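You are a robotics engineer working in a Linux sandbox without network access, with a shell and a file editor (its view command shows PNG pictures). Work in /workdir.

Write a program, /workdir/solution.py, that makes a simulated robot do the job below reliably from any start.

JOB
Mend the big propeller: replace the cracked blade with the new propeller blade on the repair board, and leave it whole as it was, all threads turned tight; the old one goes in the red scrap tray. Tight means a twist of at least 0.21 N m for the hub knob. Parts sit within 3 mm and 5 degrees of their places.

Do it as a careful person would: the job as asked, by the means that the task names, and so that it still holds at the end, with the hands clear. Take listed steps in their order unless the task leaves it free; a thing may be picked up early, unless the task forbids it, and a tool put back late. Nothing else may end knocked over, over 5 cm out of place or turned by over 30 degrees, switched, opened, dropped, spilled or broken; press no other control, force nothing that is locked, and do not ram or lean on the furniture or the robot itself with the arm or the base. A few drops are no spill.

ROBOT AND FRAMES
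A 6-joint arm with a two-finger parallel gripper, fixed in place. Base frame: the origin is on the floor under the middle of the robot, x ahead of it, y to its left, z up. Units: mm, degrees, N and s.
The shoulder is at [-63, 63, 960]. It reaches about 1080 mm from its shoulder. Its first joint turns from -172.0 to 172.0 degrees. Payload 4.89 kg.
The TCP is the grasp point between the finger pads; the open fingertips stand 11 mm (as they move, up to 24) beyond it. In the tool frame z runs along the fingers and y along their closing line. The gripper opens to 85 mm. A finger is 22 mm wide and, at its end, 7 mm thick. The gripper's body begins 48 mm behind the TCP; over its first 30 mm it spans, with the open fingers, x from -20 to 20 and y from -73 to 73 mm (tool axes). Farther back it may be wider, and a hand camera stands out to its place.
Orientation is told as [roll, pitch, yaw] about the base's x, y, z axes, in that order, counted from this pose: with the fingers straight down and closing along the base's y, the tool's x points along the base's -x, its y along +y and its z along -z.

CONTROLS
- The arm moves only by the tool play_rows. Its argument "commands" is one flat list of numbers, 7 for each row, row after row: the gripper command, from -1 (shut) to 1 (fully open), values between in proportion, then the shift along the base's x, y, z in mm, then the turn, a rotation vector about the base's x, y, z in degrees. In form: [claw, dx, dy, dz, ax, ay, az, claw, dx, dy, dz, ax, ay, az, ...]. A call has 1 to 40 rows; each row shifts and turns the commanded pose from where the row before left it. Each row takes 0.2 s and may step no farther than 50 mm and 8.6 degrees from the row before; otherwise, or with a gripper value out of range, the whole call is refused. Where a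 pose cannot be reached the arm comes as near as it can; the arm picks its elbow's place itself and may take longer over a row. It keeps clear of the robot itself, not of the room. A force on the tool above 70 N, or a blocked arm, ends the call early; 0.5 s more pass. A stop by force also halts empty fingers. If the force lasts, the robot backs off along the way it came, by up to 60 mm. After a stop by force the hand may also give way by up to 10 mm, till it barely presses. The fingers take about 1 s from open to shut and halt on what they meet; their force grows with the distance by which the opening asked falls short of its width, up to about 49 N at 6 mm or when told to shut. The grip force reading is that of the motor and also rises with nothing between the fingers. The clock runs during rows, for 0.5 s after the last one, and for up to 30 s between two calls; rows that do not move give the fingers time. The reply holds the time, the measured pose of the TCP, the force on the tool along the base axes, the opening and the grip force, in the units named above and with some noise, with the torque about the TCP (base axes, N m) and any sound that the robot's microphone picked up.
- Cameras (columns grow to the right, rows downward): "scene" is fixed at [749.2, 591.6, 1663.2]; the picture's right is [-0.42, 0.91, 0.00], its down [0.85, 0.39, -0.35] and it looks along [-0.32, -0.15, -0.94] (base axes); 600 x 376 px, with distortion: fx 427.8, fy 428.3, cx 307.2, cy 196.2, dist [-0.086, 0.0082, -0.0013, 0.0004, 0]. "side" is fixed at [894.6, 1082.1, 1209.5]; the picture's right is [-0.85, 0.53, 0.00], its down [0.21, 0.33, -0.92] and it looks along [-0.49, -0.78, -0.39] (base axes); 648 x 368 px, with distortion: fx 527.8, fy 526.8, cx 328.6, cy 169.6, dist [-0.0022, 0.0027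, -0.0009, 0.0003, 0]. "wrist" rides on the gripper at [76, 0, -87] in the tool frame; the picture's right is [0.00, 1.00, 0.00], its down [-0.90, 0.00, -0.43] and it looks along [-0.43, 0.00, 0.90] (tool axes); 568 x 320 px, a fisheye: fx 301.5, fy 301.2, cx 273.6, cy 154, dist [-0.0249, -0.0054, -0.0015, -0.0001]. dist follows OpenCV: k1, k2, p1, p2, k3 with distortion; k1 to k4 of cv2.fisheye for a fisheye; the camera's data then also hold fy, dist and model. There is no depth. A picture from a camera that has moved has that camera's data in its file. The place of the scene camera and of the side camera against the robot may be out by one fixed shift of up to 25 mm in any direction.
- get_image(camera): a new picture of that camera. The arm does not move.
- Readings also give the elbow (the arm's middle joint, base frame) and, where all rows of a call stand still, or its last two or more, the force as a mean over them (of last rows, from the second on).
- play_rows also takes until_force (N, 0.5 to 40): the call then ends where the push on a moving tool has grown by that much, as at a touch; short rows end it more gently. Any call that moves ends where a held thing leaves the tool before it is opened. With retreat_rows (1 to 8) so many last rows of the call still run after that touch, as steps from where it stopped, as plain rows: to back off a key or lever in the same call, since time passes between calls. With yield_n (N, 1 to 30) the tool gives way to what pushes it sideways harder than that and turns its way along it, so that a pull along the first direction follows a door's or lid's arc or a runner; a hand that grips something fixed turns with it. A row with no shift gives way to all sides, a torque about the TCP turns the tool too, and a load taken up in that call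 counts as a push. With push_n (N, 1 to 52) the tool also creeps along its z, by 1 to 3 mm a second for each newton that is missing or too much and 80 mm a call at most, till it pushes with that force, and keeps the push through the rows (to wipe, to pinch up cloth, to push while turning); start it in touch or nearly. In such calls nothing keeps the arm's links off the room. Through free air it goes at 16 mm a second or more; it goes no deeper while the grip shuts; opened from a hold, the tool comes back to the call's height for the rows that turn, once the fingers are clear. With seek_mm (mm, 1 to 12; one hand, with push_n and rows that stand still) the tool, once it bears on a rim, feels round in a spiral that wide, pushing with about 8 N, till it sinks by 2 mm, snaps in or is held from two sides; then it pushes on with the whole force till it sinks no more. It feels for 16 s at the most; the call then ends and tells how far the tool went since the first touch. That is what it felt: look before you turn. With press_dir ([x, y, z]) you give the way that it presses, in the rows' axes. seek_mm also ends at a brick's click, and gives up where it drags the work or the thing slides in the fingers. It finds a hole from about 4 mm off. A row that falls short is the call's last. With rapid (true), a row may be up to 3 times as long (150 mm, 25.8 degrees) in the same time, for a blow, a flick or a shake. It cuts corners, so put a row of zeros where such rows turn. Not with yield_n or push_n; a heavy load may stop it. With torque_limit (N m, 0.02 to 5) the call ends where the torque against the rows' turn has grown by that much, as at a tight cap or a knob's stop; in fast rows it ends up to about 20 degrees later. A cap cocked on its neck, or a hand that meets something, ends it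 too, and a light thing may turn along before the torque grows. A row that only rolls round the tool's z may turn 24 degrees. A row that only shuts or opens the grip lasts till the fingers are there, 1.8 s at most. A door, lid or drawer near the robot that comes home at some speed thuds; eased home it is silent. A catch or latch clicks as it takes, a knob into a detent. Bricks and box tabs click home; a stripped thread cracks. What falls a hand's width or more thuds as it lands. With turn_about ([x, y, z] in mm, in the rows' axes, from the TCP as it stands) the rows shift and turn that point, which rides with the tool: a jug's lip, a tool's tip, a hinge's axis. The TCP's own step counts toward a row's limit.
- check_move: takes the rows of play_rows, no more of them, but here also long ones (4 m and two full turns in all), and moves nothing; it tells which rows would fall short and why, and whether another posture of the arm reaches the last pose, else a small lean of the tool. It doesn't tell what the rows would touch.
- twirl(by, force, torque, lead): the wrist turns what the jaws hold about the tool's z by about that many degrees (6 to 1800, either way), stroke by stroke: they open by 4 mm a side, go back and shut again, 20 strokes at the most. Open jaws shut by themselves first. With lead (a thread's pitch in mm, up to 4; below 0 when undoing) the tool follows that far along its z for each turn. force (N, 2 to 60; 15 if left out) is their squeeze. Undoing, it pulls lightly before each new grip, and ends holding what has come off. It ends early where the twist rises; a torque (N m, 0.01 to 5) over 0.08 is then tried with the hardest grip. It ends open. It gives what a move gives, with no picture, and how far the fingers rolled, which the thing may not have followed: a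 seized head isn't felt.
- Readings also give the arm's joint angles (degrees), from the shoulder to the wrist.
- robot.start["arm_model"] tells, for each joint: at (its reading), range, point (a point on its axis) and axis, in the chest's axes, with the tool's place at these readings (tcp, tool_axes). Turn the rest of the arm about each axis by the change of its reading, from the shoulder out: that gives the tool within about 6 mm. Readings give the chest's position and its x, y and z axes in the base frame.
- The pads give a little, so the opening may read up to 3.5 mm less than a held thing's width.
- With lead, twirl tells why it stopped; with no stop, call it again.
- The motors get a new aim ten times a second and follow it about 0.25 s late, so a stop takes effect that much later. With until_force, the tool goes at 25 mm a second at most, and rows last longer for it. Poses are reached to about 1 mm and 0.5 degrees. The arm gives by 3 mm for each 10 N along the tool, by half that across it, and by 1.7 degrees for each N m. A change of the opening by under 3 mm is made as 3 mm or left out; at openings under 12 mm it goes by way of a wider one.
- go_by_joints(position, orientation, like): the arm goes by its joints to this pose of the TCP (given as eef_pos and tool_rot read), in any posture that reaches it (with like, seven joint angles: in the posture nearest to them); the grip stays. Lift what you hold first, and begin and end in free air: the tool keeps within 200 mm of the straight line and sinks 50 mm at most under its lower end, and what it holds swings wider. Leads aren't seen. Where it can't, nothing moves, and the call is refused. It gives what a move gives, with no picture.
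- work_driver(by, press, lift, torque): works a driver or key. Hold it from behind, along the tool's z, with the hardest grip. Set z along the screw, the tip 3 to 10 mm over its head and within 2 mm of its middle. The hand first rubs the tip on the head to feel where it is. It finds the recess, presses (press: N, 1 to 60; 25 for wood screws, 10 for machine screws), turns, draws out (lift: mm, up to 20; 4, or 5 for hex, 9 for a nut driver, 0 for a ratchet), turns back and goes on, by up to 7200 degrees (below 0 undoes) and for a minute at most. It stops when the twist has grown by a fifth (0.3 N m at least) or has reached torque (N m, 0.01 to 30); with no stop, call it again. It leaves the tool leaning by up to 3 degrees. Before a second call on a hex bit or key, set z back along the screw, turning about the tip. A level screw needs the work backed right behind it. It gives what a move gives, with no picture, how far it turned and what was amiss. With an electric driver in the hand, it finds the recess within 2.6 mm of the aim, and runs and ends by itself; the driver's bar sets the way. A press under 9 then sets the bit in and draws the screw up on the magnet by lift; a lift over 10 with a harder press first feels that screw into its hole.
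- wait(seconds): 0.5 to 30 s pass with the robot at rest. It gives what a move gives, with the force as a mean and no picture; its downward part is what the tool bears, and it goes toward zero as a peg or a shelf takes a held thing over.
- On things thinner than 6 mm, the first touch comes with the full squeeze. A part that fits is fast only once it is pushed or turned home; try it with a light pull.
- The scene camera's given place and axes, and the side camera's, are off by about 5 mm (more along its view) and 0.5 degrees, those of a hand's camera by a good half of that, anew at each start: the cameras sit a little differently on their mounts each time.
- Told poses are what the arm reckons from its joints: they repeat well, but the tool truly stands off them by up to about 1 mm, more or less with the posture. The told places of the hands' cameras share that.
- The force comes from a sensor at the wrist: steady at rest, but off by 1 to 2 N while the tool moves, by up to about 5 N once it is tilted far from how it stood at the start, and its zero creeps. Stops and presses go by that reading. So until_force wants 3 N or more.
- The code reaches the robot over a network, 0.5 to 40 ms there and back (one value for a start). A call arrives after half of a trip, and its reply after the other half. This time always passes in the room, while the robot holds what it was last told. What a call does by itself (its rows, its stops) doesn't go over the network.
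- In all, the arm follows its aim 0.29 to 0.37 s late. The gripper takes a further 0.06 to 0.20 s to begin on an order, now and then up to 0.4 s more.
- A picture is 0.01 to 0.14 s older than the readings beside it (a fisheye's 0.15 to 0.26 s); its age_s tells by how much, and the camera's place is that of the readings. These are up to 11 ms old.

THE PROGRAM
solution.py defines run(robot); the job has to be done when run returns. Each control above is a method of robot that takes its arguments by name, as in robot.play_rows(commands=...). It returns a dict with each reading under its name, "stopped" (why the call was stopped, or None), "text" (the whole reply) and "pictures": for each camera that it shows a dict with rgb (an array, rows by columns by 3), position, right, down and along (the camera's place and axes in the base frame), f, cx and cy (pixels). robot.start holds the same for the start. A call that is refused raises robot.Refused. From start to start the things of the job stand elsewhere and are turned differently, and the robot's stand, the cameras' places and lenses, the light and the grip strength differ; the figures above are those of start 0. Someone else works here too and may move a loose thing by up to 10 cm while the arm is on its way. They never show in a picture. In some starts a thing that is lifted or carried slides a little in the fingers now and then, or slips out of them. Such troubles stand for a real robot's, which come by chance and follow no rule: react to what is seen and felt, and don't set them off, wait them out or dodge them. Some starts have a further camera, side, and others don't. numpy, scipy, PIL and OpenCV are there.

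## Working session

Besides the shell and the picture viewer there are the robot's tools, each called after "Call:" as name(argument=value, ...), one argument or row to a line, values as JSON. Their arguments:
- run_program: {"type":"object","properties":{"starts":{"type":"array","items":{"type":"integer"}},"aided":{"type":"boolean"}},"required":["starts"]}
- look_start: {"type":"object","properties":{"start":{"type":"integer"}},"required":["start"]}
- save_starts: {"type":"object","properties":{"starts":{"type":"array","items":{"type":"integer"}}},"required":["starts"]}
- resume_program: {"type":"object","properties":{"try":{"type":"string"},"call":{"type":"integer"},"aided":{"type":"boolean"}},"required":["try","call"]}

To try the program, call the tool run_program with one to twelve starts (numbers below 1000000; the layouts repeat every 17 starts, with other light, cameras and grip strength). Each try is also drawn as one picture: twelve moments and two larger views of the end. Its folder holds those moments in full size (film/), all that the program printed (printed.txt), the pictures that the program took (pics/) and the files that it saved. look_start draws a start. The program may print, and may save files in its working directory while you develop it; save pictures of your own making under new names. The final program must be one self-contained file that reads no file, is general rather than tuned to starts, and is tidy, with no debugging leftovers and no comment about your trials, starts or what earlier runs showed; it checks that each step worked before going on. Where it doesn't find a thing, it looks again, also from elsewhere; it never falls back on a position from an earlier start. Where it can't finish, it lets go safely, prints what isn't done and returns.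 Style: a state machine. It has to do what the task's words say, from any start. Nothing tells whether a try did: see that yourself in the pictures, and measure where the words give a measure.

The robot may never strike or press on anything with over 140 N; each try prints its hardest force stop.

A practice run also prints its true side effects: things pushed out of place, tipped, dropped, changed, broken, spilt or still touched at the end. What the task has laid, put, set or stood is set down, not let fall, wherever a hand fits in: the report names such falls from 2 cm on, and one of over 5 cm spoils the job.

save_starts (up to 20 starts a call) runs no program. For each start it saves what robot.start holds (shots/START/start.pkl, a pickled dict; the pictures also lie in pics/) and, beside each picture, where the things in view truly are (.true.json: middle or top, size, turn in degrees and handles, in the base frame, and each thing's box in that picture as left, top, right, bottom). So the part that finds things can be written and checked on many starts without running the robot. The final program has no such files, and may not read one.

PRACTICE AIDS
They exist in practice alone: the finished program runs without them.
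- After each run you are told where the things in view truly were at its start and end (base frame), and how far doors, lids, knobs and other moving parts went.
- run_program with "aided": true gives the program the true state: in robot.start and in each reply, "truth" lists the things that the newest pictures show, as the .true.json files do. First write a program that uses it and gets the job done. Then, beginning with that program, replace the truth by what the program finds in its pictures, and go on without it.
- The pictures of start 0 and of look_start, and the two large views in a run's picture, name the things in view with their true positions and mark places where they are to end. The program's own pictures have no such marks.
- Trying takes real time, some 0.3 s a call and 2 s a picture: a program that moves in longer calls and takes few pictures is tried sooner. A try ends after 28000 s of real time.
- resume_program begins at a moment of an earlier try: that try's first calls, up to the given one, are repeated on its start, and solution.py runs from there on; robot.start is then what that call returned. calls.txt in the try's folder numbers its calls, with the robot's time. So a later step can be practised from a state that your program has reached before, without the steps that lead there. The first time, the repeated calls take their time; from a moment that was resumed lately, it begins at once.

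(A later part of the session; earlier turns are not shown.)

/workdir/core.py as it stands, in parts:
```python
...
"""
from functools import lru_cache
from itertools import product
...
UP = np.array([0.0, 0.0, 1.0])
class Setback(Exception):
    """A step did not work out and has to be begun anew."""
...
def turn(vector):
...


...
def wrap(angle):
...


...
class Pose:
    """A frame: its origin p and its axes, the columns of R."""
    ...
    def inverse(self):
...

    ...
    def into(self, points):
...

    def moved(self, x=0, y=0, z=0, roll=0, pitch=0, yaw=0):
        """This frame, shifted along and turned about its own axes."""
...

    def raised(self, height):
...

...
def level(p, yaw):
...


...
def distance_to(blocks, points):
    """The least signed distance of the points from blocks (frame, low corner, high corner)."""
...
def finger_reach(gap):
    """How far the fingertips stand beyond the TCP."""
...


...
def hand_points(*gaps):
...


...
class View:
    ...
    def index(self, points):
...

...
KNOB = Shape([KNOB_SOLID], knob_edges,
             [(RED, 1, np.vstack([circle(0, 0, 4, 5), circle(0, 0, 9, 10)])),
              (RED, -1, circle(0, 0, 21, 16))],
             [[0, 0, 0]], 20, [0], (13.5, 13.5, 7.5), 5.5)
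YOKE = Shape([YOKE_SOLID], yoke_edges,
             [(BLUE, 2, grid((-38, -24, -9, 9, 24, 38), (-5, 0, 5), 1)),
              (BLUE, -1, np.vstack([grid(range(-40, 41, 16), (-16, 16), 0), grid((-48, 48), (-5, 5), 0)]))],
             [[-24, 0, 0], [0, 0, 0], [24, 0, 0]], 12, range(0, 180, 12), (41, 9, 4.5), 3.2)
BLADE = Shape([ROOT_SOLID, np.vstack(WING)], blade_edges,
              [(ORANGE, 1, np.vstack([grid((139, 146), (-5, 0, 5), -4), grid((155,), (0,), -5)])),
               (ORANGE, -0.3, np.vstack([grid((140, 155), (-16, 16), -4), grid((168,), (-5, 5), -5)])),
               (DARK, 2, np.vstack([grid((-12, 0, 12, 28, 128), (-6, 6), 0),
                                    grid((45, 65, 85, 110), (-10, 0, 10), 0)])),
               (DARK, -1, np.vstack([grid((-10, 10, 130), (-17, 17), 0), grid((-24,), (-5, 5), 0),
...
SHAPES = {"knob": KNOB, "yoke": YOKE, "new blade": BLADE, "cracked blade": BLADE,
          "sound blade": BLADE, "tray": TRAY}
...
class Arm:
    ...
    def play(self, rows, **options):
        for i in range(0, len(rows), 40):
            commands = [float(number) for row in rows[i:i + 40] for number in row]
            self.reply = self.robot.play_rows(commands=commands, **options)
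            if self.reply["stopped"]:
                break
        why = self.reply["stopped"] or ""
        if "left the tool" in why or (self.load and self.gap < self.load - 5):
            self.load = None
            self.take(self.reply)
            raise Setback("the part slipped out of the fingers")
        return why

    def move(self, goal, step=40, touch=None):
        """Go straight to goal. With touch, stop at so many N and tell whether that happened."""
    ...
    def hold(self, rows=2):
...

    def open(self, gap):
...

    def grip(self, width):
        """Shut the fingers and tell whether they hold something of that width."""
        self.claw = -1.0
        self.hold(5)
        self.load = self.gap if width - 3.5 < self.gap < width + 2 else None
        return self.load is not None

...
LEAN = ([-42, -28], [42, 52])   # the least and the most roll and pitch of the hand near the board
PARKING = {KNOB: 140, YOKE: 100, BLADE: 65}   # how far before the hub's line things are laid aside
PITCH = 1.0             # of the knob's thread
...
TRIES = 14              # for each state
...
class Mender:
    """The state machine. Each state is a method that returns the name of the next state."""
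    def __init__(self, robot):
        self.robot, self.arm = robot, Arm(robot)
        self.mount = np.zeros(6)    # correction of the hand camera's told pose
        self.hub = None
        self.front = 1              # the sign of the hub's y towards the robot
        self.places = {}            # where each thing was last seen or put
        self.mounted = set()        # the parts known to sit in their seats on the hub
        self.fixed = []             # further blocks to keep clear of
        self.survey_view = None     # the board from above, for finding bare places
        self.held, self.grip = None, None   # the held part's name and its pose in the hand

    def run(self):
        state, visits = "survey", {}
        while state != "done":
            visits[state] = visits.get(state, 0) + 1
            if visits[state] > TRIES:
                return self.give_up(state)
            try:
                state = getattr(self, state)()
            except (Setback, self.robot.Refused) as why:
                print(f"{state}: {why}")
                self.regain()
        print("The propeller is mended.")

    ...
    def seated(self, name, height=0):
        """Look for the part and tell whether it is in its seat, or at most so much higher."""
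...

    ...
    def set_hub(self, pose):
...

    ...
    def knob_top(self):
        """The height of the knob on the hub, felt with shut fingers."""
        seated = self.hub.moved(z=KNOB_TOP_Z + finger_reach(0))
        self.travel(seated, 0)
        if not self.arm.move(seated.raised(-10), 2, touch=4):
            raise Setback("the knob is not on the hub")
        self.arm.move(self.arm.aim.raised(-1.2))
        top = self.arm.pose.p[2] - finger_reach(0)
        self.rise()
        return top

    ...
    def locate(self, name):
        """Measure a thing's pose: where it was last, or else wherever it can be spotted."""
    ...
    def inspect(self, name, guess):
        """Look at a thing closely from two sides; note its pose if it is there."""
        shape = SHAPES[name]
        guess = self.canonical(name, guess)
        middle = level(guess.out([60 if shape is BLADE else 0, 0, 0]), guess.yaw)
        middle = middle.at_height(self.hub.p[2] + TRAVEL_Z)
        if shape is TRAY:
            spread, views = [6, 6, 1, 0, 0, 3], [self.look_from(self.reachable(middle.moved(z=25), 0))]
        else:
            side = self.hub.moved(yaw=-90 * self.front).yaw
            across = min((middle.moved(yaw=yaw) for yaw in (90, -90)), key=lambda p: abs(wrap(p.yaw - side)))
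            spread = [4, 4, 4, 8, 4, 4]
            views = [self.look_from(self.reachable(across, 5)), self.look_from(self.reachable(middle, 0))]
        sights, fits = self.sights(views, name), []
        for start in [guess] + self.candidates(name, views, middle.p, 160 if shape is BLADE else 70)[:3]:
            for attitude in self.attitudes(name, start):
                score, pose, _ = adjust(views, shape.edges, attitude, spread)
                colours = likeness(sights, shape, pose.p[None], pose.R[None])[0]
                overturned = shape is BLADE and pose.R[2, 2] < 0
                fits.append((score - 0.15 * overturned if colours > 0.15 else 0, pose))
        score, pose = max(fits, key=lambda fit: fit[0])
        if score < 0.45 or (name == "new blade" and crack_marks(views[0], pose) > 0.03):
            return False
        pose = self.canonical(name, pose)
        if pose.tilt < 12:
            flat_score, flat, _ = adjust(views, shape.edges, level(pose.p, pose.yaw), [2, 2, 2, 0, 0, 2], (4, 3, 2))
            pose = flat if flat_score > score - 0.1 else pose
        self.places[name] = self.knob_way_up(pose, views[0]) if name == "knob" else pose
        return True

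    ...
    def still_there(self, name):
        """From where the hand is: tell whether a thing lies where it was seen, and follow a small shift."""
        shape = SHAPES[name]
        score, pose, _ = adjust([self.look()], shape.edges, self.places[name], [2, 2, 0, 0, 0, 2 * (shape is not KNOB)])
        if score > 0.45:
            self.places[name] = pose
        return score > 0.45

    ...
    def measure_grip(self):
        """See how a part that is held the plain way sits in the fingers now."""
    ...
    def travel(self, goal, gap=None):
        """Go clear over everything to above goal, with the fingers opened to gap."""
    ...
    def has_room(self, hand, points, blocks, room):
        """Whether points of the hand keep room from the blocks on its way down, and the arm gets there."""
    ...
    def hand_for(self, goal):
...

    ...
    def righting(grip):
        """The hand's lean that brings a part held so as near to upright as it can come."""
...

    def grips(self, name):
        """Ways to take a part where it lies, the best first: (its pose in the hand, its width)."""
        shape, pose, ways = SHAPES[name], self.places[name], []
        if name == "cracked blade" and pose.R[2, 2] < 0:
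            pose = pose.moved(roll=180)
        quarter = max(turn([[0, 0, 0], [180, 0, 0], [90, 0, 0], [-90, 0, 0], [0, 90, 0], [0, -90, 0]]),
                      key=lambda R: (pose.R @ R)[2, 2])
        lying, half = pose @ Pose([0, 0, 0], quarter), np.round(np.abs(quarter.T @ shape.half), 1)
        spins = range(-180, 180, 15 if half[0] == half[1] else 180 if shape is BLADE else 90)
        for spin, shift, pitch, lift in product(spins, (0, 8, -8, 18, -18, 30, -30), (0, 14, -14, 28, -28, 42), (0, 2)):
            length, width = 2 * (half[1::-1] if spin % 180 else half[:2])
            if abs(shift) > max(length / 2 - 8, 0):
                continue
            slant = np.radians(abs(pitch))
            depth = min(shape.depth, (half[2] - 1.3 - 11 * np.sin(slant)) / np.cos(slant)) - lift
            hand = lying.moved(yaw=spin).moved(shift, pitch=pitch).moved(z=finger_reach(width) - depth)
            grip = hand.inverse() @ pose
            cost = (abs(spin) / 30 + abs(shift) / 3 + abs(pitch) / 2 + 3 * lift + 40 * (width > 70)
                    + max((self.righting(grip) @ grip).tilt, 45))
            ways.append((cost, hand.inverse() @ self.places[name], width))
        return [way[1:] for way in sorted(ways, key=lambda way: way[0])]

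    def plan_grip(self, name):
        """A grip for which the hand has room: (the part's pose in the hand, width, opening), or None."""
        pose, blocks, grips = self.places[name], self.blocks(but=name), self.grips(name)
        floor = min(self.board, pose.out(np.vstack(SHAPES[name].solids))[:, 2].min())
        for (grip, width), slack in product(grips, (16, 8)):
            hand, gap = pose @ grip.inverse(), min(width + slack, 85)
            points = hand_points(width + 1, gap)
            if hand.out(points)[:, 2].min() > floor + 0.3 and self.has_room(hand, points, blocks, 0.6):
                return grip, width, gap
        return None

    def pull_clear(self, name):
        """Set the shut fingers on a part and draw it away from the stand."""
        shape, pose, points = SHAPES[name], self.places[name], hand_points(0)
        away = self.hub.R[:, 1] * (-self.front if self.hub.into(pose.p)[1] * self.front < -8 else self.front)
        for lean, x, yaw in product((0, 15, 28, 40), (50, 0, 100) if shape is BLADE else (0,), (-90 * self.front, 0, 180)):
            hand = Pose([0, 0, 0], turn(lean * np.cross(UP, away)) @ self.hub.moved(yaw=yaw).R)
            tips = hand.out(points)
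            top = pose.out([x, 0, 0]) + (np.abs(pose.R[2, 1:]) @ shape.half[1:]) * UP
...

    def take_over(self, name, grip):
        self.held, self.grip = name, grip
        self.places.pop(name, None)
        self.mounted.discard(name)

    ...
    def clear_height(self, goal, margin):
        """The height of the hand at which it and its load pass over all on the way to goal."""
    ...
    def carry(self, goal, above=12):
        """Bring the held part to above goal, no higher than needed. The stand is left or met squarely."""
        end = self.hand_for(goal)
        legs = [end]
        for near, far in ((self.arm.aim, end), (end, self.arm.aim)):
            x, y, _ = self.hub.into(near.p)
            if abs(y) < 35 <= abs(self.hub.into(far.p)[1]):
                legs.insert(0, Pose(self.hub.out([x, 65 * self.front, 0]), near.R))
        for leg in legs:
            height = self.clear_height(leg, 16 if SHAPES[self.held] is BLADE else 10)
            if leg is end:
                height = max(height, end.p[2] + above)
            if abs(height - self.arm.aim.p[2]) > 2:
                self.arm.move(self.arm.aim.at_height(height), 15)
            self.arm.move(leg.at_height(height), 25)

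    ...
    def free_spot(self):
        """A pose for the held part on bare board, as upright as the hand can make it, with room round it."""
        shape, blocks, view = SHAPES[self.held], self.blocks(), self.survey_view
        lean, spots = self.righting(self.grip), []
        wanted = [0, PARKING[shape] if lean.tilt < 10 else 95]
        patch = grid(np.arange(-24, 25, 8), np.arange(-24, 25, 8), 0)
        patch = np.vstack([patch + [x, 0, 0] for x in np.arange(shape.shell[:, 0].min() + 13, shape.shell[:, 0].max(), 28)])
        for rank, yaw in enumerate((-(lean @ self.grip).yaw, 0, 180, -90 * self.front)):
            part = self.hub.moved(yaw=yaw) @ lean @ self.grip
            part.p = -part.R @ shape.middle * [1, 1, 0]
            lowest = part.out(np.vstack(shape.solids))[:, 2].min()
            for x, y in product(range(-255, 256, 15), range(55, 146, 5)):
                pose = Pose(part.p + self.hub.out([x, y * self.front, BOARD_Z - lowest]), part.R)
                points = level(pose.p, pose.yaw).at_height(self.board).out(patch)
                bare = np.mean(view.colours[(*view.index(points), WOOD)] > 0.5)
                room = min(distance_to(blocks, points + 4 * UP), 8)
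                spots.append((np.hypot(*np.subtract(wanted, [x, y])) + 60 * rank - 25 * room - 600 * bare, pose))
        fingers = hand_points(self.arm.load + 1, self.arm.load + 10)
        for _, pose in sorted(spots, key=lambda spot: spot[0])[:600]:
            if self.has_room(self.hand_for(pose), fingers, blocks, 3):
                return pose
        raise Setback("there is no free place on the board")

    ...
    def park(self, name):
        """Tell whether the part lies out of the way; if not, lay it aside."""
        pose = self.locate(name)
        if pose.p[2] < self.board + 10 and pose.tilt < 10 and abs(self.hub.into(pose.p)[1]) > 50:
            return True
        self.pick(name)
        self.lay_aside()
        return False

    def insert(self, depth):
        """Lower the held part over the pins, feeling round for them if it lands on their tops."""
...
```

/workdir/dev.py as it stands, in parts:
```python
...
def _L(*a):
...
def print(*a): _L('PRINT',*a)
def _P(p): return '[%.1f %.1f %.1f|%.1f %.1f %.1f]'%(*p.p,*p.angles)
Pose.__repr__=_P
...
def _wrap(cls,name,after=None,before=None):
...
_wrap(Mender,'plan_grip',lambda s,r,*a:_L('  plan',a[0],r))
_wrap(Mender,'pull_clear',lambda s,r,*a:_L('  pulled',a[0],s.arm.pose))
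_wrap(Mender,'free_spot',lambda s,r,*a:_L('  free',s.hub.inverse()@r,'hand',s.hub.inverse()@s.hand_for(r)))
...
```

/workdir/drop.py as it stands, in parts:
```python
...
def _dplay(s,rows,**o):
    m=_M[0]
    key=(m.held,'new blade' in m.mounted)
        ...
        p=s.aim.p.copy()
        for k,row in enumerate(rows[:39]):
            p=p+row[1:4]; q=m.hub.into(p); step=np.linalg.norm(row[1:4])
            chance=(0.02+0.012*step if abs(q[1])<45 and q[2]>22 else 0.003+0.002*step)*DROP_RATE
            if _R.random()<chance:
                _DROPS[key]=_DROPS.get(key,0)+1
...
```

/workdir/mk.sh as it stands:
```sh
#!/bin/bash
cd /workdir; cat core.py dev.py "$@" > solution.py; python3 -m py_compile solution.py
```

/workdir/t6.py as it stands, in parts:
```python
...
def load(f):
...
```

```bash
cd /workdir && head -20 runs/017_start25/log.txt | cut -c1-200; echo; awk '/DROP cracked/{f=1} f' runs/017_start27/log.txt | cut -c1-200 | head -24
```

```text
   0.0 #0 == survey
   1.5 #1   spot [(0.85, [730.2 497.9 804.6|0.0 0.0 136.3]), (0.85, [732.5 499.3 790.2|0.0 0.0 136.4])]
   1.5 #1   spot [(0.65, [777.3 476.2 801.2|0.0 0.0 133.5]), (0.61, [718.4 492.0 824.0|0.0 0.0 134.3])]
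  14.0 #17   marks 0.085
  14.0 #17   mount [0.98] [ 0.    0.05 -0.65  0.08 -0.   -0.04] [737.2 500.2 829.1|0.0 0.0 -45.1]
  29.2 #33   mount [0.99] [-1.96  0.07 -1.64 -0.09  0.11 -0.03] [738.2 499.1 830.2|0.0 0.0 -45.0]
  35.9 #36 PRINT survey: the knob is not on the hub
  38.9 #38 == survey
  41.4 #39   spot [(0.85, [730.2 497.9 804.6|0.0 0.0 136.3]), (0.85, [732.5 499.3 790.2|0.0 0.0 136.4])]
  41.4 #39   spot [(0.65, [777.3 476.2 801.2|0.0 0.0 133.5]), (0.61, [718.4 492.0 824.0|0.0 0.0 134.3])]
  54.5 #55   marks 0.086
  54.5 #55   mount [0.99] [-0.17  0.21 -1.33  0.07 -0.02 -0.09] [737.3 499.8 829.4|0.0 0.0 -45.0]
  69.5 #71   mount [1.0] [-1.67 -0.57 -0.48 -0.14  0.04 -0.08] [738.4 499.1 828.7|0.0 0.0 -45.0]
  76.4 #74 PRINT survey: the knob is not on the hub
  79.4 #76 == survey
  81.9 #77   spot [(0.85, [730.2 497.9 804.6|0.0 0.0 136.3]), (0.85, [732.5 499.3 790.2|0.0 0.0 136.4])]
  81.9 #77   spot [(0.65, [777.3 476.2 801.2|0.0 0.0 133.5]), (0.61, [718.4 492.0 824.0|0.0 0.0 134.3])]
  95.0 #93   marks 0.090
  95.0 #93   mount [0.99] [-0.25  0.16 -0.94  0.05  0.01 -0.12] [737.5 500.0 829.3|0.0 0.0 -44.9]
 110.5 #109   mount [0.99] [-1.51 -0.17 -1.15 -0.14  0.02 -0.09] [738.4 499.2 829.6|0.0 0.0 -45.0]

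 464.6 #230 DROP cracked blade at [ 24. -66.  23.]
 464.6 #230 PRINT scrap_blade: dropped
 466.9 #232 == scrap_blade
 469.6 #236   spot [(0.75, [828.6 317.2 761.6|0.0 0.0 136.0]), (0.61, [838.9 296.2 761.6|0.0 0.0 130.5])]
 469.6 #236   inspect tray True 0.91 0.91 [816.6 321.4 761.1|-0.0 -0.0 -45.1] err [-0.4 -0.6 -0.9] yaw -45 tilt 0
 478.1 #244   inspect cracked blade True 0.81 0.12 [753.1 478.6 770.7|-23.1 1.5 -44.3] err [ 0.9 -0.   4.8] yaw -46 tilt 167
 478.1 #244   plan cracked blade None
 490.3 #250   pulled cracked blade [789.6 443.7 800.3|0.1 0.2 45.1]
 490.3 #250 PRINT scrap_blade: there was no room for the fingers round the cracked blade
 493.6 #252 == scrap_blade
 497.9 #256   spot [(0.62, [823.1 317.2 761.6|0.0 0.0 131.8]), (0.57, [847.8 293.0 761.6|0.0 0.0 132.6])]
 497.9 #256   inspect tray True 0.95 0.95 [817.1 321.2 761.1|0.0 0.0 -45.0] err [ 0.1 -0.8 -0.9] yaw -45 tilt 0
 506.5 #264   inspect cracked blade True 0.81 0.8 [753.7 478.7 771.1|-20.6 2.0 -44.5] err [ 1.4 -0.1  4.6] yaw -46 tilt 167
 506.5 #264   plan cracked blade None
 518.5 #270   pulled cracked blade [789.2 442.6 800.1|0.1 -0.2 44.7]
 518.5 #270 PRINT scrap_blade: there was no room for the fingers round the cracked blade
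 521.8 #272 == scrap_blade
 525.9 #276   spot [(0.62, [822.6 317.5 761.6|0.0 0.0 131.2]), (0.57, [843.1 297.9 761.6|0.0 0.0 132.7])]
 525.9 #276   inspect tray True 0.96 0.95 [816.6 321.3 760.8|0.0 0.0 -45.0] err [-0.4 -0.7 -1.2] yaw -45 tilt 0
 534.6 #284   inspect cracked blade True 0.85 0.15 [753.5 479.4 770.0|163.7 4.5 -45.8] err [-0.1 -0.4  0.3] yaw -46 tilt 167
 534.6 #284   plan cracked blade None
 546.7 #290   pulled cracked blade [787.3 443.6 796.1|0.1 -0.1 44.9]
 546.7 #290 PRINT scrap_blade: there was no room for the fingers round the cracked blade
 550.2 #292 == scrap_blade
```

```bash
cd /workdir && grep -n "mount\|top " runs/017_start25/log.txt | tail -4 | cut -c1-150; awk '/DROP new/{f=1} f' runs/017_start25/log.txt | grep -v "hub True\|== " | cut -c1-170 | sed -n '1,8p;20,52p'
```

```text
54: 298.3 #283   mount [0.99] [-0.24  0.15 -1.15  0.09  0.01 -0.08] [737.4 499.8 829.4|0.0 0.0 -45.0]
55: 313.4 #299   mount [1.0] [-1.82 -0.54  0.4  -0.01  0.1  -0.05] [738.4 499.1 827.8|0.0 0.0 -45.0]
57: 322.6 #304   top 840.10
58: 322.6 #304   mount [1.0] [-1.84 -3.66  6.91 -0.02  0.1  -0.05] [738.4 499.1 820.6|0.0 0.0 -45.0]
 858.4 #582 DROP new blade at [ 25. -66.  -9.]
 858.4 #582 PRINT fit_blade: dropped
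 869.9 #592   inspect new blade False 0.39 0.3 None [709.7 434.5 811.4|-0.2 0.2 -45.1]
 877.1 #597   spot [(0.46, [895.6 565.9 829.1|0.0 -1.7 -162.7]), (0.46, [853.7 711.3 764.5|0.0 1.6 -118.8])]
 880.0 #601   spot [(0.4, [1097.5 351.7 797.2|-0.4 -9.1 176.5]), (0.38, [1120.9 345.4 788.4|-0.2 -8.8 175.4])]
 883.4 #605   spot [(0.5, [1067.3 427.8 771.9|-0.0 0.2 177.4]), (0.49, [1042.3 417.4 789.8|-0.6 -4.5 -177.8])]
 883.4 #606     short row 5 (row 5: joint 3 at its end (1 is at the shoulder); short by 29.0 mm and 4.0 
 883.4 #607     short row 5 (row 5: joint 3 at its end (1 is at the shoulder); short by 12.0 mm and 2.0 
 939.1 #657   inspect new blade True 0.82 0.61 [692.4 441.6 771.5|-26.6 1.4 -41.5] err [-0.4 -0.4 -0.4] yaw -42 tilt 24
 941.9 #661   plan new blade None
 952.0 #666     touch at [729.9 408.7 796.1|0.1 0.0 44.8] goal z 793.4 [-0.6, 0.2, 1.3]
 956.0 #668   pulled new blade [708.8 387.8 804.0|0.1 0.0 44.8]
 956.0 #668 PRINT fit_blade: there was no room for the fingers round the new blade
 965.7 #678   inspect new blade True 0.83 0.46 [691.9 440.9 771.6|-22.9 1.4 -41.2] err [ 0.4  0.1 -0.2] yaw -41 tilt 19
 968.5 #682   plan new blade None
 979.9 #688   pulled new blade [729.7 407.8 801.7|0.0 0.2 44.9]
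 979.9 #688 PRINT fit_blade: there was no room for the fingers round the new blade
 989.6 #698   inspect new blade True 0.84 0.82 [691.1 440.4 767.3|-0.0 -0.0 -41.6] err [ 0.4  0.3 -0.7] yaw -42 tilt 0
 992.4 #703   plan new blade ([-5.9 0.0 -35.8|0.0 -42.0 -0.0], np.float64(18.0), np.float64(34.0))
 999.7 #708   there new blade True [0.94] [690.4 440.7 767.3|-0.0 -0.0 -41.7] err [-0.4  0.6 -0.7] yaw -42 tilt 0
1007.5 #713 DROP new blade at [ 10. -76. -52.]
1007.5 #713 PRINT fit_blade: dropped
1020.9 #723   inspect new blade True 0.83 0.79 [691.7 438.1 768.3|0.0 -0.0 -50.8] err [-0.4 -0.   0.3] yaw -51 tilt 0
1023.6 #728   plan new blade ([-5.9 0.0 -35.8|-0.0 -42.0 0.0], np.float64(18.0), np.float64(34.0))
1030.5 #733   there new blade True [0.9] [691.3 438.4 768.3|0.0 -0.0 -50.6] err [-0.7  0.3  0.3] yaw -51 tilt 0
1033.3 #736 STOP stopped in row 4: the held thing left the tool; the commanded pose is now the measured one [710.5, 416.7, 796.7]
1035.4 #736 PRINT fit_blade: the part slipped out of the fingers
1049.0 #746   inspect new blade False 0.27 0.22 None [691.3 438.4 768.3|0.0 -0.0 -50.6]
1056.4 #751   spot [(0.72, [720.2 307.5 754.5|0.0 -2.3 -37.4]), (0.47, [848.3 703.8 771.3|-0.0 0.0 -118.5])]
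1063.6 #759   marks 0.087
1063.6 #759   inspect new blade False 0.81 0.21 None [720.2 307.5 754.5|0.0 -2.3 -37.4]
1068.2 #763   spot [(0.39, [1067.6 376.3 802.5|-0.6 -14.1 -177.0]), (0.35, [1092.8 349.3 798.9|0.1 -4.1 173.0])]
1071.7 #767   spot [(0.75, [714.5 309.9 768.3|0.0 -2.2 -37.6]), (0.5, [1037.6 412.5 792.0|-0.1 -2.5 176.4])]
1078.4 #775   marks 0.092
1078.4 #775   inspect new blade False 0.8 0.23 None [714.5 309.9 768.3|0.0 -2.2 -37.6]
1078.4 #776     short row 7 (row 7: joint 3 at its end (1 is at the shoulder); short by 24.0 mm and 5.0 
1078.4 #777     short row 7 (row 7: joint 3 at its end (1 is at the shoulder); short by 11.0 mm and 2.0 
1082.2 #782     short row 6, 9, 12 (row 6: joint 3 at its end (1 is at the shoulder); short by 3.0 mm an
1082.2 #783     short row 13 (row 13: joint 3 at its end (1 is at the shoulder); short by 3.0 mm and 7.0
1086.6 #787   inspect new blade False 0.37 0.25 None [836.5 535.1 832.7|0.0 1.4 -76.1]
1089.9 #791   spot [(0.54, [826.9 688.8 826.5|0.1 -3.8 -104.5]), (0.5, [840.3 681.9 806.7|-0.2 -8.4 -105.3])]
```

```bash
cd /workdir && grep -h "mount" runs/01[5-7]_*/log.txt | awk 'NR%3==0' | cut -c12-130 | tail -22; grep -h " cpu" runs/017*/log.txt
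```

```text
  mount [1.0] [-1.98 -0.51  0.4   0.03  0.19 -0.39] [703.6 533.8 820.4|0.0 0.0 -45.0]
  mount [0.99] [-0.46 -0.36 -1.16 -0.27 -0.05 -0.13] [632.7 604.8 820.9|0.0 0.0 -45.1]
  mount [0.97] [-0.23  3.32 -2.86 -0.19  0.19 -0.02] [738.7 498.9 820.4|0.0 0.0 -44.9]
  mount [0.99] [-0.01 -0.03 -1.6   0.05  0.21  0.31] [702.6 527.4 828.8|0.0 0.0 -44.9]
   mount [0.98] [4.   3.04 2.6  0.07 0.31 0.3 ] [702.7 534.0 826.0|0.0 0.0 -44.9]
  mount [0.98] [ 2.01  1.66  1.57 -0.19  0.53  0.29] [669.0 498.2 826.7|0.0 0.0 -45.1]
  mount [0.99] [ 2.07 -2.47 -1.22  0.04  0.29 -0.24] [702.6 605.2 818.5|0.0 0.0 -44.9]
  mount [0.97] [-1.3  -0.54 -0.14  0.1   0.21  0.17] [667.8 498.3 818.0|0.0 0.0 -45.0]
  mount [0.96] [ 3.23 -3.31 -3.74  0.05  0.02  0.18] [668.1 498.8 815.3|0.0 0.0 -45.1]
  mount [0.98] [2.67 0.54 1.71 0.18 0.23 0.19] [774.0 534.0 821.6|0.0 0.0 -45.0]
  mount [0.99] [ 1.18  0.63  0.83 -0.24  0.15  0.  ] [703.9 463.4 816.3|0.0 0.0 -45.0]
  mount [0.96] [ 0.05  1.01  1.   -0.17 -0.15 -0.19] [702.9 604.8 820.0|0.0 0.0 -45.1]
  mount [0.99] [-2.94  1.1   0.63 -0.24 -0.18  0.12] [668.1 498.2 822.3|0.0 0.0 -45.0]
  mount [0.93] [-1.7   0.69  0.69  0.1   0.04  0.06] [632.8 604.6 824.7|0.0 0.0 -44.9]
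  mount [0.99] [-1.96  0.07 -1.64 -0.09  0.11 -0.03] [738.2 499.1 830.2|0.0 0.0 -45.0]
  mount [0.99] [-0.25  0.16 -0.94  0.05  0.01 -0.12] [737.5 500.0 829.3|0.0 0.0 -44.9]
   mount [1.0] [-1.8  -0.23 -1.18 -0.14  0.05 -0.08] [738.4 499.1 829.5|0.0 0.0 -45.0]
   mount [0.99] [-0.19  0.24 -1.16  0.06 -0.01 -0.11] [737.4 500.0 829.5|0.0 0.0 -44.9]
   mount [0.99] [-1.4  -0.21 -1.46 -0.15 -0.06 -0.11] [738.4 499.1 829.9|0.0 0.0 -45.0]
   mount [1.0] [-1.84 -3.66  6.91 -0.02  0.1  -0.05] [738.4 499.1 820.6|0.0 0.0 -45.0]
  mount [0.99] [-0.32  0.06  2.72 -0.11 -0.11 -0.  ] [703.4 534.1 821.3|0.0 0.0 -45.0]
  mount [0.97] [ 1.59  1.11  2.87 -0.    0.33  0.12] [773.9 534.1 820.1|0.0 0.0 -45.0]
1024.2 #696 cpu 24
 668.4 #367 cpu 15
 649.4 #428 cpu 13
2390.8 #2230 cpu 87
 984.6 #735 cpu 32
1180.0 #729 cpu 35
```

```bash
cd /workdir && cat t6.py | head -20; ls runs/017_start25/i7[4-6]*.pkl; cat > show.py <<'E'
import sys,pickle,numpy as np,cv2
out,cols,scale=sys.argv[1],int(sys.argv[2]),float(sys.argv[3]); ims=[]
for f in sys.argv[4:]:
    d=pickle.load(open(f,'rb')); im=np.ascontiguousarray(np.asarray(d['pic']['rgb'],np.uint8)[...,::-1])
    im=cv2.resize(im,None,fx=scale,fy=scale,interpolation=cv2.INTER_CUBIC); cv2.putText(im,f.split('/')[-1],(4,14),0,.5,(255,255,255),1); ims.append(im)
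while len(ims)%cols: ims.append(ims[0]*0)
cv2.imwrite(out,np.vstack([np.hstack(ims[i:i+cols]) for i in range(0,len(ims),cols)]))
E
python3 show.py v/a.png 2 1 runs/017_start25/i74[2-6].pkl runs/017_start25/i751.pkl runs/017_start25/i592.pkl
```

```text
import sys,glob,pickle,numpy as np
from core import *
def load(f):
    d=pickle.load(open(f,'rb')); hand=Pose(d['eef'],euler(d['rot']))
    return d,View(d['pic'],d['mount'],hand,d['gap'])
if __name__=='__main__':
  for run in sys.argv[1:]:
    log=open(run+'/log.txt').read().split('\n')
    n0=[int(l.split()[1][1:]) for l in log if 'let go new blade' in l][-1]
    times={int(l.split()[0]):float(l.split()[1]) for l in open(run+'/calls.txt')}
    fs=sorted(glob.glob(run+'/i*.pkl')); hub0=Pose(*pickle.load(open([f for f in fs if int(f[-7:-4])>38][0],'rb'))['hub'])
    out=[]
    for f in fs:
        n=int(f[-7:-4])
        if n<n0: continue
        d,v=load(f)
        if d['held'] or d['hub'] is None: continue
        hub=Pose(*d['hub']); res=[]
        for name in ('new blade','sound blade'):
            seat=hub@SEATS[name]
runs/017_start25/i742.pkl
runs/017_start25/i746.pkl
runs/017_start25/i751.pkl
runs/017_start25/i755.pkl
runs/017_start25/i759.pkl
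runs/017_start25/i763.pkl
runs/017_start25/i767.pkl
```

View /workdir/v/a.png

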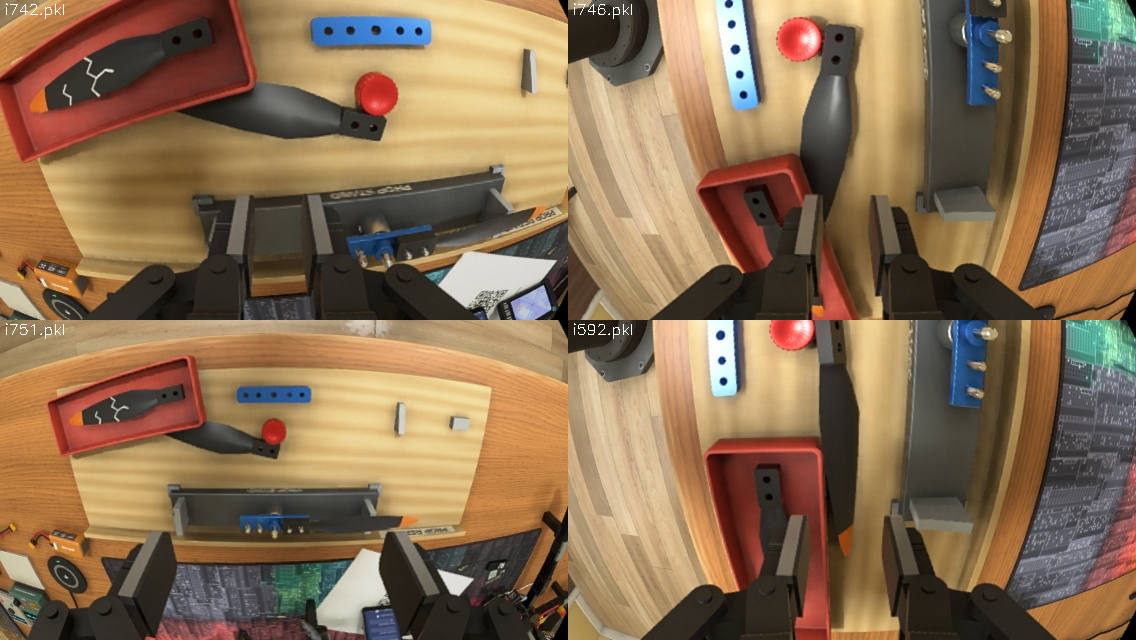

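```bash
cd /workdir && cp core.py core_v3.py && python3 - <<'E'
s=open('core.py').read()
def rep(a,b,n=1):
    global s
    assert s.count(a)==n,(s.count(a),a)
    s=s.replace(a,b)
rep('''PARKING = {KNOB: 140, YOKE: 100, BLADE: 65}   # how far before the hub's line things are laid aside''',
    '''PARKING = {KNOB: (45, 140), YOKE: (-28, 140), BLADE: (-40, 80)}   # along and before the hub's line''')
rep('''(self.load and self.gap < self.load - 5)''','''(self.load and self.gap < 4)''')
rep('''    def grip(self, width):
        """Shut the fingers and tell whether they hold something of that width."""
        self.claw = -1.0
        self.hold(5)
        self.load = self.gap if width - 3.5 < self.gap < width + 2 else None''',
'''    def grip(self, *widths):
        """Shut the fingers and tell whether they hold something within these widths."""
        self.claw = -1.0
        self.hold(5)
        self.load = self.gap if min(widths) - 3.5 < self.gap < max(widths) + 2 else None''')
rep('''        state, visits = "survey", {}
        while state != "done":
            visits[state] = visits.get(state, 0) + 1
            if visits[state] > TRIES:''','''        state = "survey"
        while state != "done":
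            self.visits[state] += 1
            if self.visits[state] > TRIES:''')
rep('''        self.mount = np.zeros(6)    # correction''','''        self.visits = Counter()     # how often each state was entered
        self.mount = np.zeros(6)    # correction''')
rep('''from functools import lru_cache''','''from collections import Counter
from functools import lru_cache''')
rep('''        self.travel(seated, 0)
        if not self.arm.move(seated.raised(-10), 2, touch=4):''','''        self.travel(seated.raised(25), 0)
        if not self.arm.move(seated.raised(-22), 2, touch=4):''')
rep('''            self.places[name] = pose
        return score > 0.45''','''            self.places[name] = pose
        return score > 0.25''')
rep('''                overturned = shape is BLADE and pose.R[2, 2] < 0''','''                overturned = name == "new blade" and pose.R[2, 2] < 0''')
a=s.index('    def grips(self, name):'); b=s.index('    def take_over(')
s=s[:a]+'''    def grips(self, name):
        """Ways to take a part where it lies, the best first: (its pose in the hand, its widths).

        The hand is square to the part, or else level round a part that leans.
        """
        shape, pose, ways = SHAPES[name], self.places[name], []
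        if name == "cracked blade" and pose.R[2, 2] < 0:
            pose = pose.moved(roll=180)
        quarter = max(turn([[0, 0, 0], [180, 0, 0], [90, 0, 0], [-90, 0, 0], [0, 90, 0], [0, -90, 0]]),
                      key=lambda R: (pose.R @ R)[2, 2])
        half = np.round(np.abs(quarter.T @ shape.half), 1)
        for spin in range(-180, 180, 15 if half[0] == half[1] else 180 if shape is BLADE else 90):
            lying = (pose @ Pose([0, 0, 0], quarter)).moved(yaw=spin)
            length, width = 2 * (half[1::-1] if spin % 180 else half[:2])
            lean = np.degrees(np.arctan2(lying.R[2, 1], lying.R[2, 2]))
            shifts = [shift for shift in (0, 8, -8, 18, -18, 30, -30) if abs(shift) <= max(length / 2 - 8, 0)]
            for roll, shift, pitch, lift in product({0, -lean * (abs(lean) > 5)}, shifts, (0, 14, -14, 28, -28, 42), (0, 2)):
                _, across, height = np.abs(turn([roll, 0, 0])) @ [0, width, 2 * half[2]]
                slant = np.radians(abs(pitch))
                depth = min(shape.depth, (height / 2 - 1.3 - 11 * np.sin(slant)) / np.cos(slant)) - lift
                hand = lying.moved(shift, roll=roll).moved(pitch=pitch).moved(z=finger_reach(across) - depth)
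                grip = hand.inverse() @ pose
                cost = (abs(spin) / 30 + abs(shift) / 3 + abs(pitch) / 2 + abs(roll) / 2 + 3 * lift
                        + 40 * (width > 70) + max((self.righting(grip) @ grip).tilt, 45))
                ways.append((cost, hand.inverse() @ self.places[name], (width, max(width, across))))
        return [way[1:] for way in sorted(ways, key=lambda way: way[0])]

    def plan_grip(self, name):
        """A grip for which the hand has room: (the part's pose in the hand, widths, opening), or None."""
        pose, blocks, grips = self.places[name], self.blocks(but=name), self.grips(name)
        floor = min(self.board, pose.out(np.vstack(SHAPES[name].solids))[:, 2].min())
        for (grip, widths), slack in product(grips, (16, 8)):
            hand, gap = pose @ grip.inverse(), min(round(widths[1]) + slack, 85)
            points = hand_points(widths[0] + 1, gap)
            if hand.out(points)[:, 2].min() > floor + 0.3 and self.has_room(hand, points, blocks, 0.6):
                return grip, widths, gap
        return None

    def way_to_room(self, name):
        """The shift over the board that gives the fingers most room round a part. A blade's tip trails."""
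        shape, pose, blocks = SHAPES[name], self.places[name], self.blocks(but=name)
        fingers = hand_points(shape.width + 12) + (finger_reach(shape.width) + 2 - shape.half[2]) * UP

        def room(shift):
            x, y, _ = pose.out([130, 0, 0]) - pose.p - shift * (shape is BLADE)
            end = level(pose.p + shift, np.degrees(np.arctan2(y, x)))
            rubbing = distance_to(blocks, end.out(np.vstack(shape.solids)) + 3 * UP)
            outside = max(self.hub.into(end.p)[1] * self.front - 110, 0)
            return min(distance_to(blocks, end.out(fingers)), 12) + 3 * min(rubbing, 0) - outside

        ways = [self.hub.moved(yaw=yaw).R[:, 0] for yaw in range(0, 360, 30)]
        return max((length * way for way in ways for length in (20, 35, 50)),
                   key=lambda shift: room(shift) + 0.3 * room(shift / 2) - np.linalg.norm(shift) / 30)

    def pull_clear(self, name):
        """Set the shut fingers on a part and draw it to where there is more room."""
        shape, pose, points, shift = SHAPES[name], self.places[name], hand_points(0), self.way_to_room(name)
        away = self.hub.R[:, 1] * (-self.front if self.hub.into(pose.p)[1] * self.front < -8 else self.front)
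        for x, lean, yaw in product((0, 25, -25) if shape is YOKE else (0, 40) if shape is BLADE else (0,),
                                    (0, 15, 28, 40), (0, 180, -90 * self.front)):
            hand = Pose([0, 0, 0], turn(lean * np.cross(UP, away)) @ self.hub.moved(yaw=yaw).R)
            tips = hand.out(points)
            top = pose.out([x, 0, 0]) + (np.abs(pose.R[2, 1:]) @ shape.half[1:]) * UP
            hand.p = top - tips[tips[:, 2] < tips[:, 2].min() + 0.5].mean(0)
            if self.has_room(hand, points, self.blocks(but=name), 0.5):
                self.travel(hand, 0)
                self.arm.move(hand.moved(z=12), 10)
                if self.arm.move(hand.moved(z=-16), 2, touch=5):
                    self.arm.move(Pose(self.arm.aim.p + shift, hand.R), 3, touch=10)
                self.arm.move(self.arm.aim.moved(z=8), 4)
                return

    def pick(self, name):
        """Grip a part where it was seen and lift it free."""
        plan = self.plan_grip(name)
        if plan is None:
            self.pull_clear(name)
            raise Setback(f"there was no room for the fingers round the {name}")
        grip, widths, gap = plan
        hand = self.places[name] @ grip.inverse()
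        self.travel(hand, gap)
        self.arm.move(hand.moved(z=25), 20)
        if name in self.mounted:
            self.mounted.remove(name)
        elif self.still_there(name):
            hand = self.places[name] @ grip.inverse()
            self.arm.move(hand.moved(z=14), 10)
        else:
            raise Setback(f"the {name} is no longer where it was")
        if self.arm.move(hand, 3, touch=6) and np.linalg.norm(self.arm.pose.p - hand.p) > 2.5:
            raise Setback(f"the fingers did not get round the {name}")
        if not self.arm.grip(*widths):
            raise Setback(f"the fingers did not close on the {name}")
        if name == "knob" and grip.tilt < 45:
            grip = grip.moved(yaw=-grip.yaw)
        self.take_over(name, Pose(self.arm.pose.into(self.places[name].p) * [1, 0, 1], grip.R))
        if self.arm.move(self.arm.aim.moved(z=18 if hand.tilt < 10 else 35), 4, touch=15):
            self.arm.open(gap)
            raise Setback(f"the {name} is caught")
        self.measure_grip()

'''+s[b:]
rep('''        """Bring the held part to above goal, no higher than needed. The stand is left or met squarely."""
        end = self.hand_for(goal)
        legs = [end]
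''','''        """Bring the held part to above goal, no higher than needed.

        The stand is left or met squarely, a blade with its tip turned away from the tray.
        """
        end, blade = self.hand_for(goal), SHAPES[self.held] is BLADE
        legs = [end]
''')
rep('''                legs.insert(0, Pose(self.hub.out([x, 65 * self.front, 0]), near.R))
        for leg in legs:
            height = self.clear_height(leg, 16 if SHAPES[self.held] is BLADE else 10)''',
'''                legs.insert(0, Pose(self.hub.out([x, 70 * self.front, 0]), turn(-12 * self.front * blade * UP) @ near.R))
        for leg in legs:
            height = self.clear_height(leg, 16 if blade else 10)''')
rep('''        wanted = [0, PARKING[shape] if lean.tilt < 10 else 95]''','''        wanted = PARKING[shape] if lean.tilt < 10 else (0, 95)''')
rep('''        pose = self.locate(name)
        if pose.p[2] < self.board + 10 and pose.tilt < 10 and abs(self.hub.into(pose.p)[1]) > 50:''',
'''        pose, distance = self.locate(name), 120 if self.visits["park_" + name] < TRIES / 2 else 50
        if pose.p[2] < self.board + 10 and pose.tilt < 10 and abs(self.hub.into(pose.p)[1]) > distance:''')
open('core.py','w').write(s)
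E
python3 - <<'E'
import re
s=open('/workdir/dev.py').read()
s=s.replace("_wrap(Mender,'pull_clear'","_wrap(Mender,'way_to_room',lambda s,r,*a:_L('  way',np.round(r@s.hub.R)))\n_wrap(Mender,'pull_clear'")
s=s.replace("def _P(p): return '[%.1f %.1f %.1f|%.1f %.1f %.1f]'%(*p.p,*p.angles)","import warnings as _w; _w.simplefilter('ignore')\ndef _P(p): return '[%.1f %.1f %.1f|%.1f %.1f %.1f]'%(*p.p,*p.angles)")
open('/workdir/dev.py','w').write(s)
E
cd /workdir; cat > t8.py <<'E'
"""offline planner test: places from a picture file"""
import sys,pickle,time,numpy as np,warnings
from core import *
import core
class A:
    load=None
    def can_turn_to(s,h): return abs(wrap(h.yaw-40))<163
    def reaches(s,h): return True
def mk(f):
    d=pickle.load(open(f,'rb')); m=Mender.__new__(Mender); m.arm=A(); m.set_hub(Pose(*d['hub'])); m.fixed=[]
    m.places={k:Pose(*v) for k,v in d['places'].items()}; return m
Pose.__repr__=lambda p:'[%.0f %.0f %.0f|%.0f %.0f %.0f]'%(*p.p,*p.angles)
if __name__=='__main__':
  for f,n in (('runs/017_start22/i213.pkl','new blade'),('runs/017_start22/i234.pkl','new blade'),('runs/017_start25/i661.pkl','new blade'),('runs/017_start27/i256.pkl','cracked blade'),('runs/017_start27/i296.pkl','cracked blade')):
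    m=mk(f)
    for rm in ((),('knob','yoke')):
        for k in rm: m.places.pop(k)
        t=time.time(); p=m.plan_grip(n); t1=time.time()
        print(f[5:],m.hub.inverse()@m.places[n],p,np.round(m.way_to_room(n)@m.hub.R),'%.1f %.1f'%(t1-t,time.time()-t1))
E
python3 t8.py
```

```text
017_start22/i213.pkl [1 -68 -57|-56 -5 -0] None [-17.  10.   0.] 0.7 0.2
017_start22/i213.pkl [1 -68 -57|-56 -5 -0] ([-0 0 -23|-90 0 0], (np.float64(8.0), np.float64(8.0)), 16) [-43. -25.   0.] 0.0 0.2
017_start22/i234.pkl [-1 -69 -49|-28 2 5] None [20. -0.  0.] 0.8 0.2
017_start22/i234.pkl [-1 -69 -49|-28 2 5] ([0 0 -21|-28 0 0], (np.float64(18.0), np.float64(19.639840215082824)), 36) [-10. -17.   0.] 0.1 0.2
017_start25/i661.pkl [8 -73 -49|-27 1 4] ([-6 -0 -33|-27 -42 0], (np.float64(18.0), np.float64(19.67636633438694)), 36) [35.  0.  0.] 0.8 0.2
017_start25/i661.pkl [8 -73 -49|-27 1 4] ([0 0 -21|-27 0 0], (np.float64(18.0), np.float64(19.67636633438694)), 36) [-30. -18.   0.] 0.1 0.2
017_start27/i256.pkl [24 -54 -49|-23 2 1] ([-8 0 -21|-23 0 -0], (np.float64(18.0), np.float64(19.695622592777184)), 28) [ 43. -25.   0.] 0.1 0.2
017_start27/i256.pkl [24 -54 -49|-23 2 1] ([0 0 -21|-23 0 -0], (np.float64(18.0), np.float64(19.695622592777184)), 28) [-18. -30.   0.] 0.1 0.1
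017_start27/i296.pkl [24 -53 -50|164 5 -1] ([-8 -0 -26|164 -14 0], (np.float64(18.0), np.float64(19.520736423281697)), 28) [ 43. -25.   0.] 0.5 0.2
017_start27/i296.pkl [24 -53 -50|164 5 -1] ([-0 0 -24|164 -28 0], (np.float64(18.0), np.float64(19.520736423281697)), 28) [ 43. -25.   0.] 0.4 0.1
```

```bash
cd /workdir && sed -i "s/^DROP_MAX=.*/DROP_MAX=3; DROP_RATE=1.5; DROP_PARTS=('cracked blade','new blade')/" drop.py && sed -i "s/abs(q\[1\])<45 and q\[2\]>22/12<abs(q[1])<70 and q[2]>22/" drop.py && ./mk.sh drop.py
```

```text
(no output)
```

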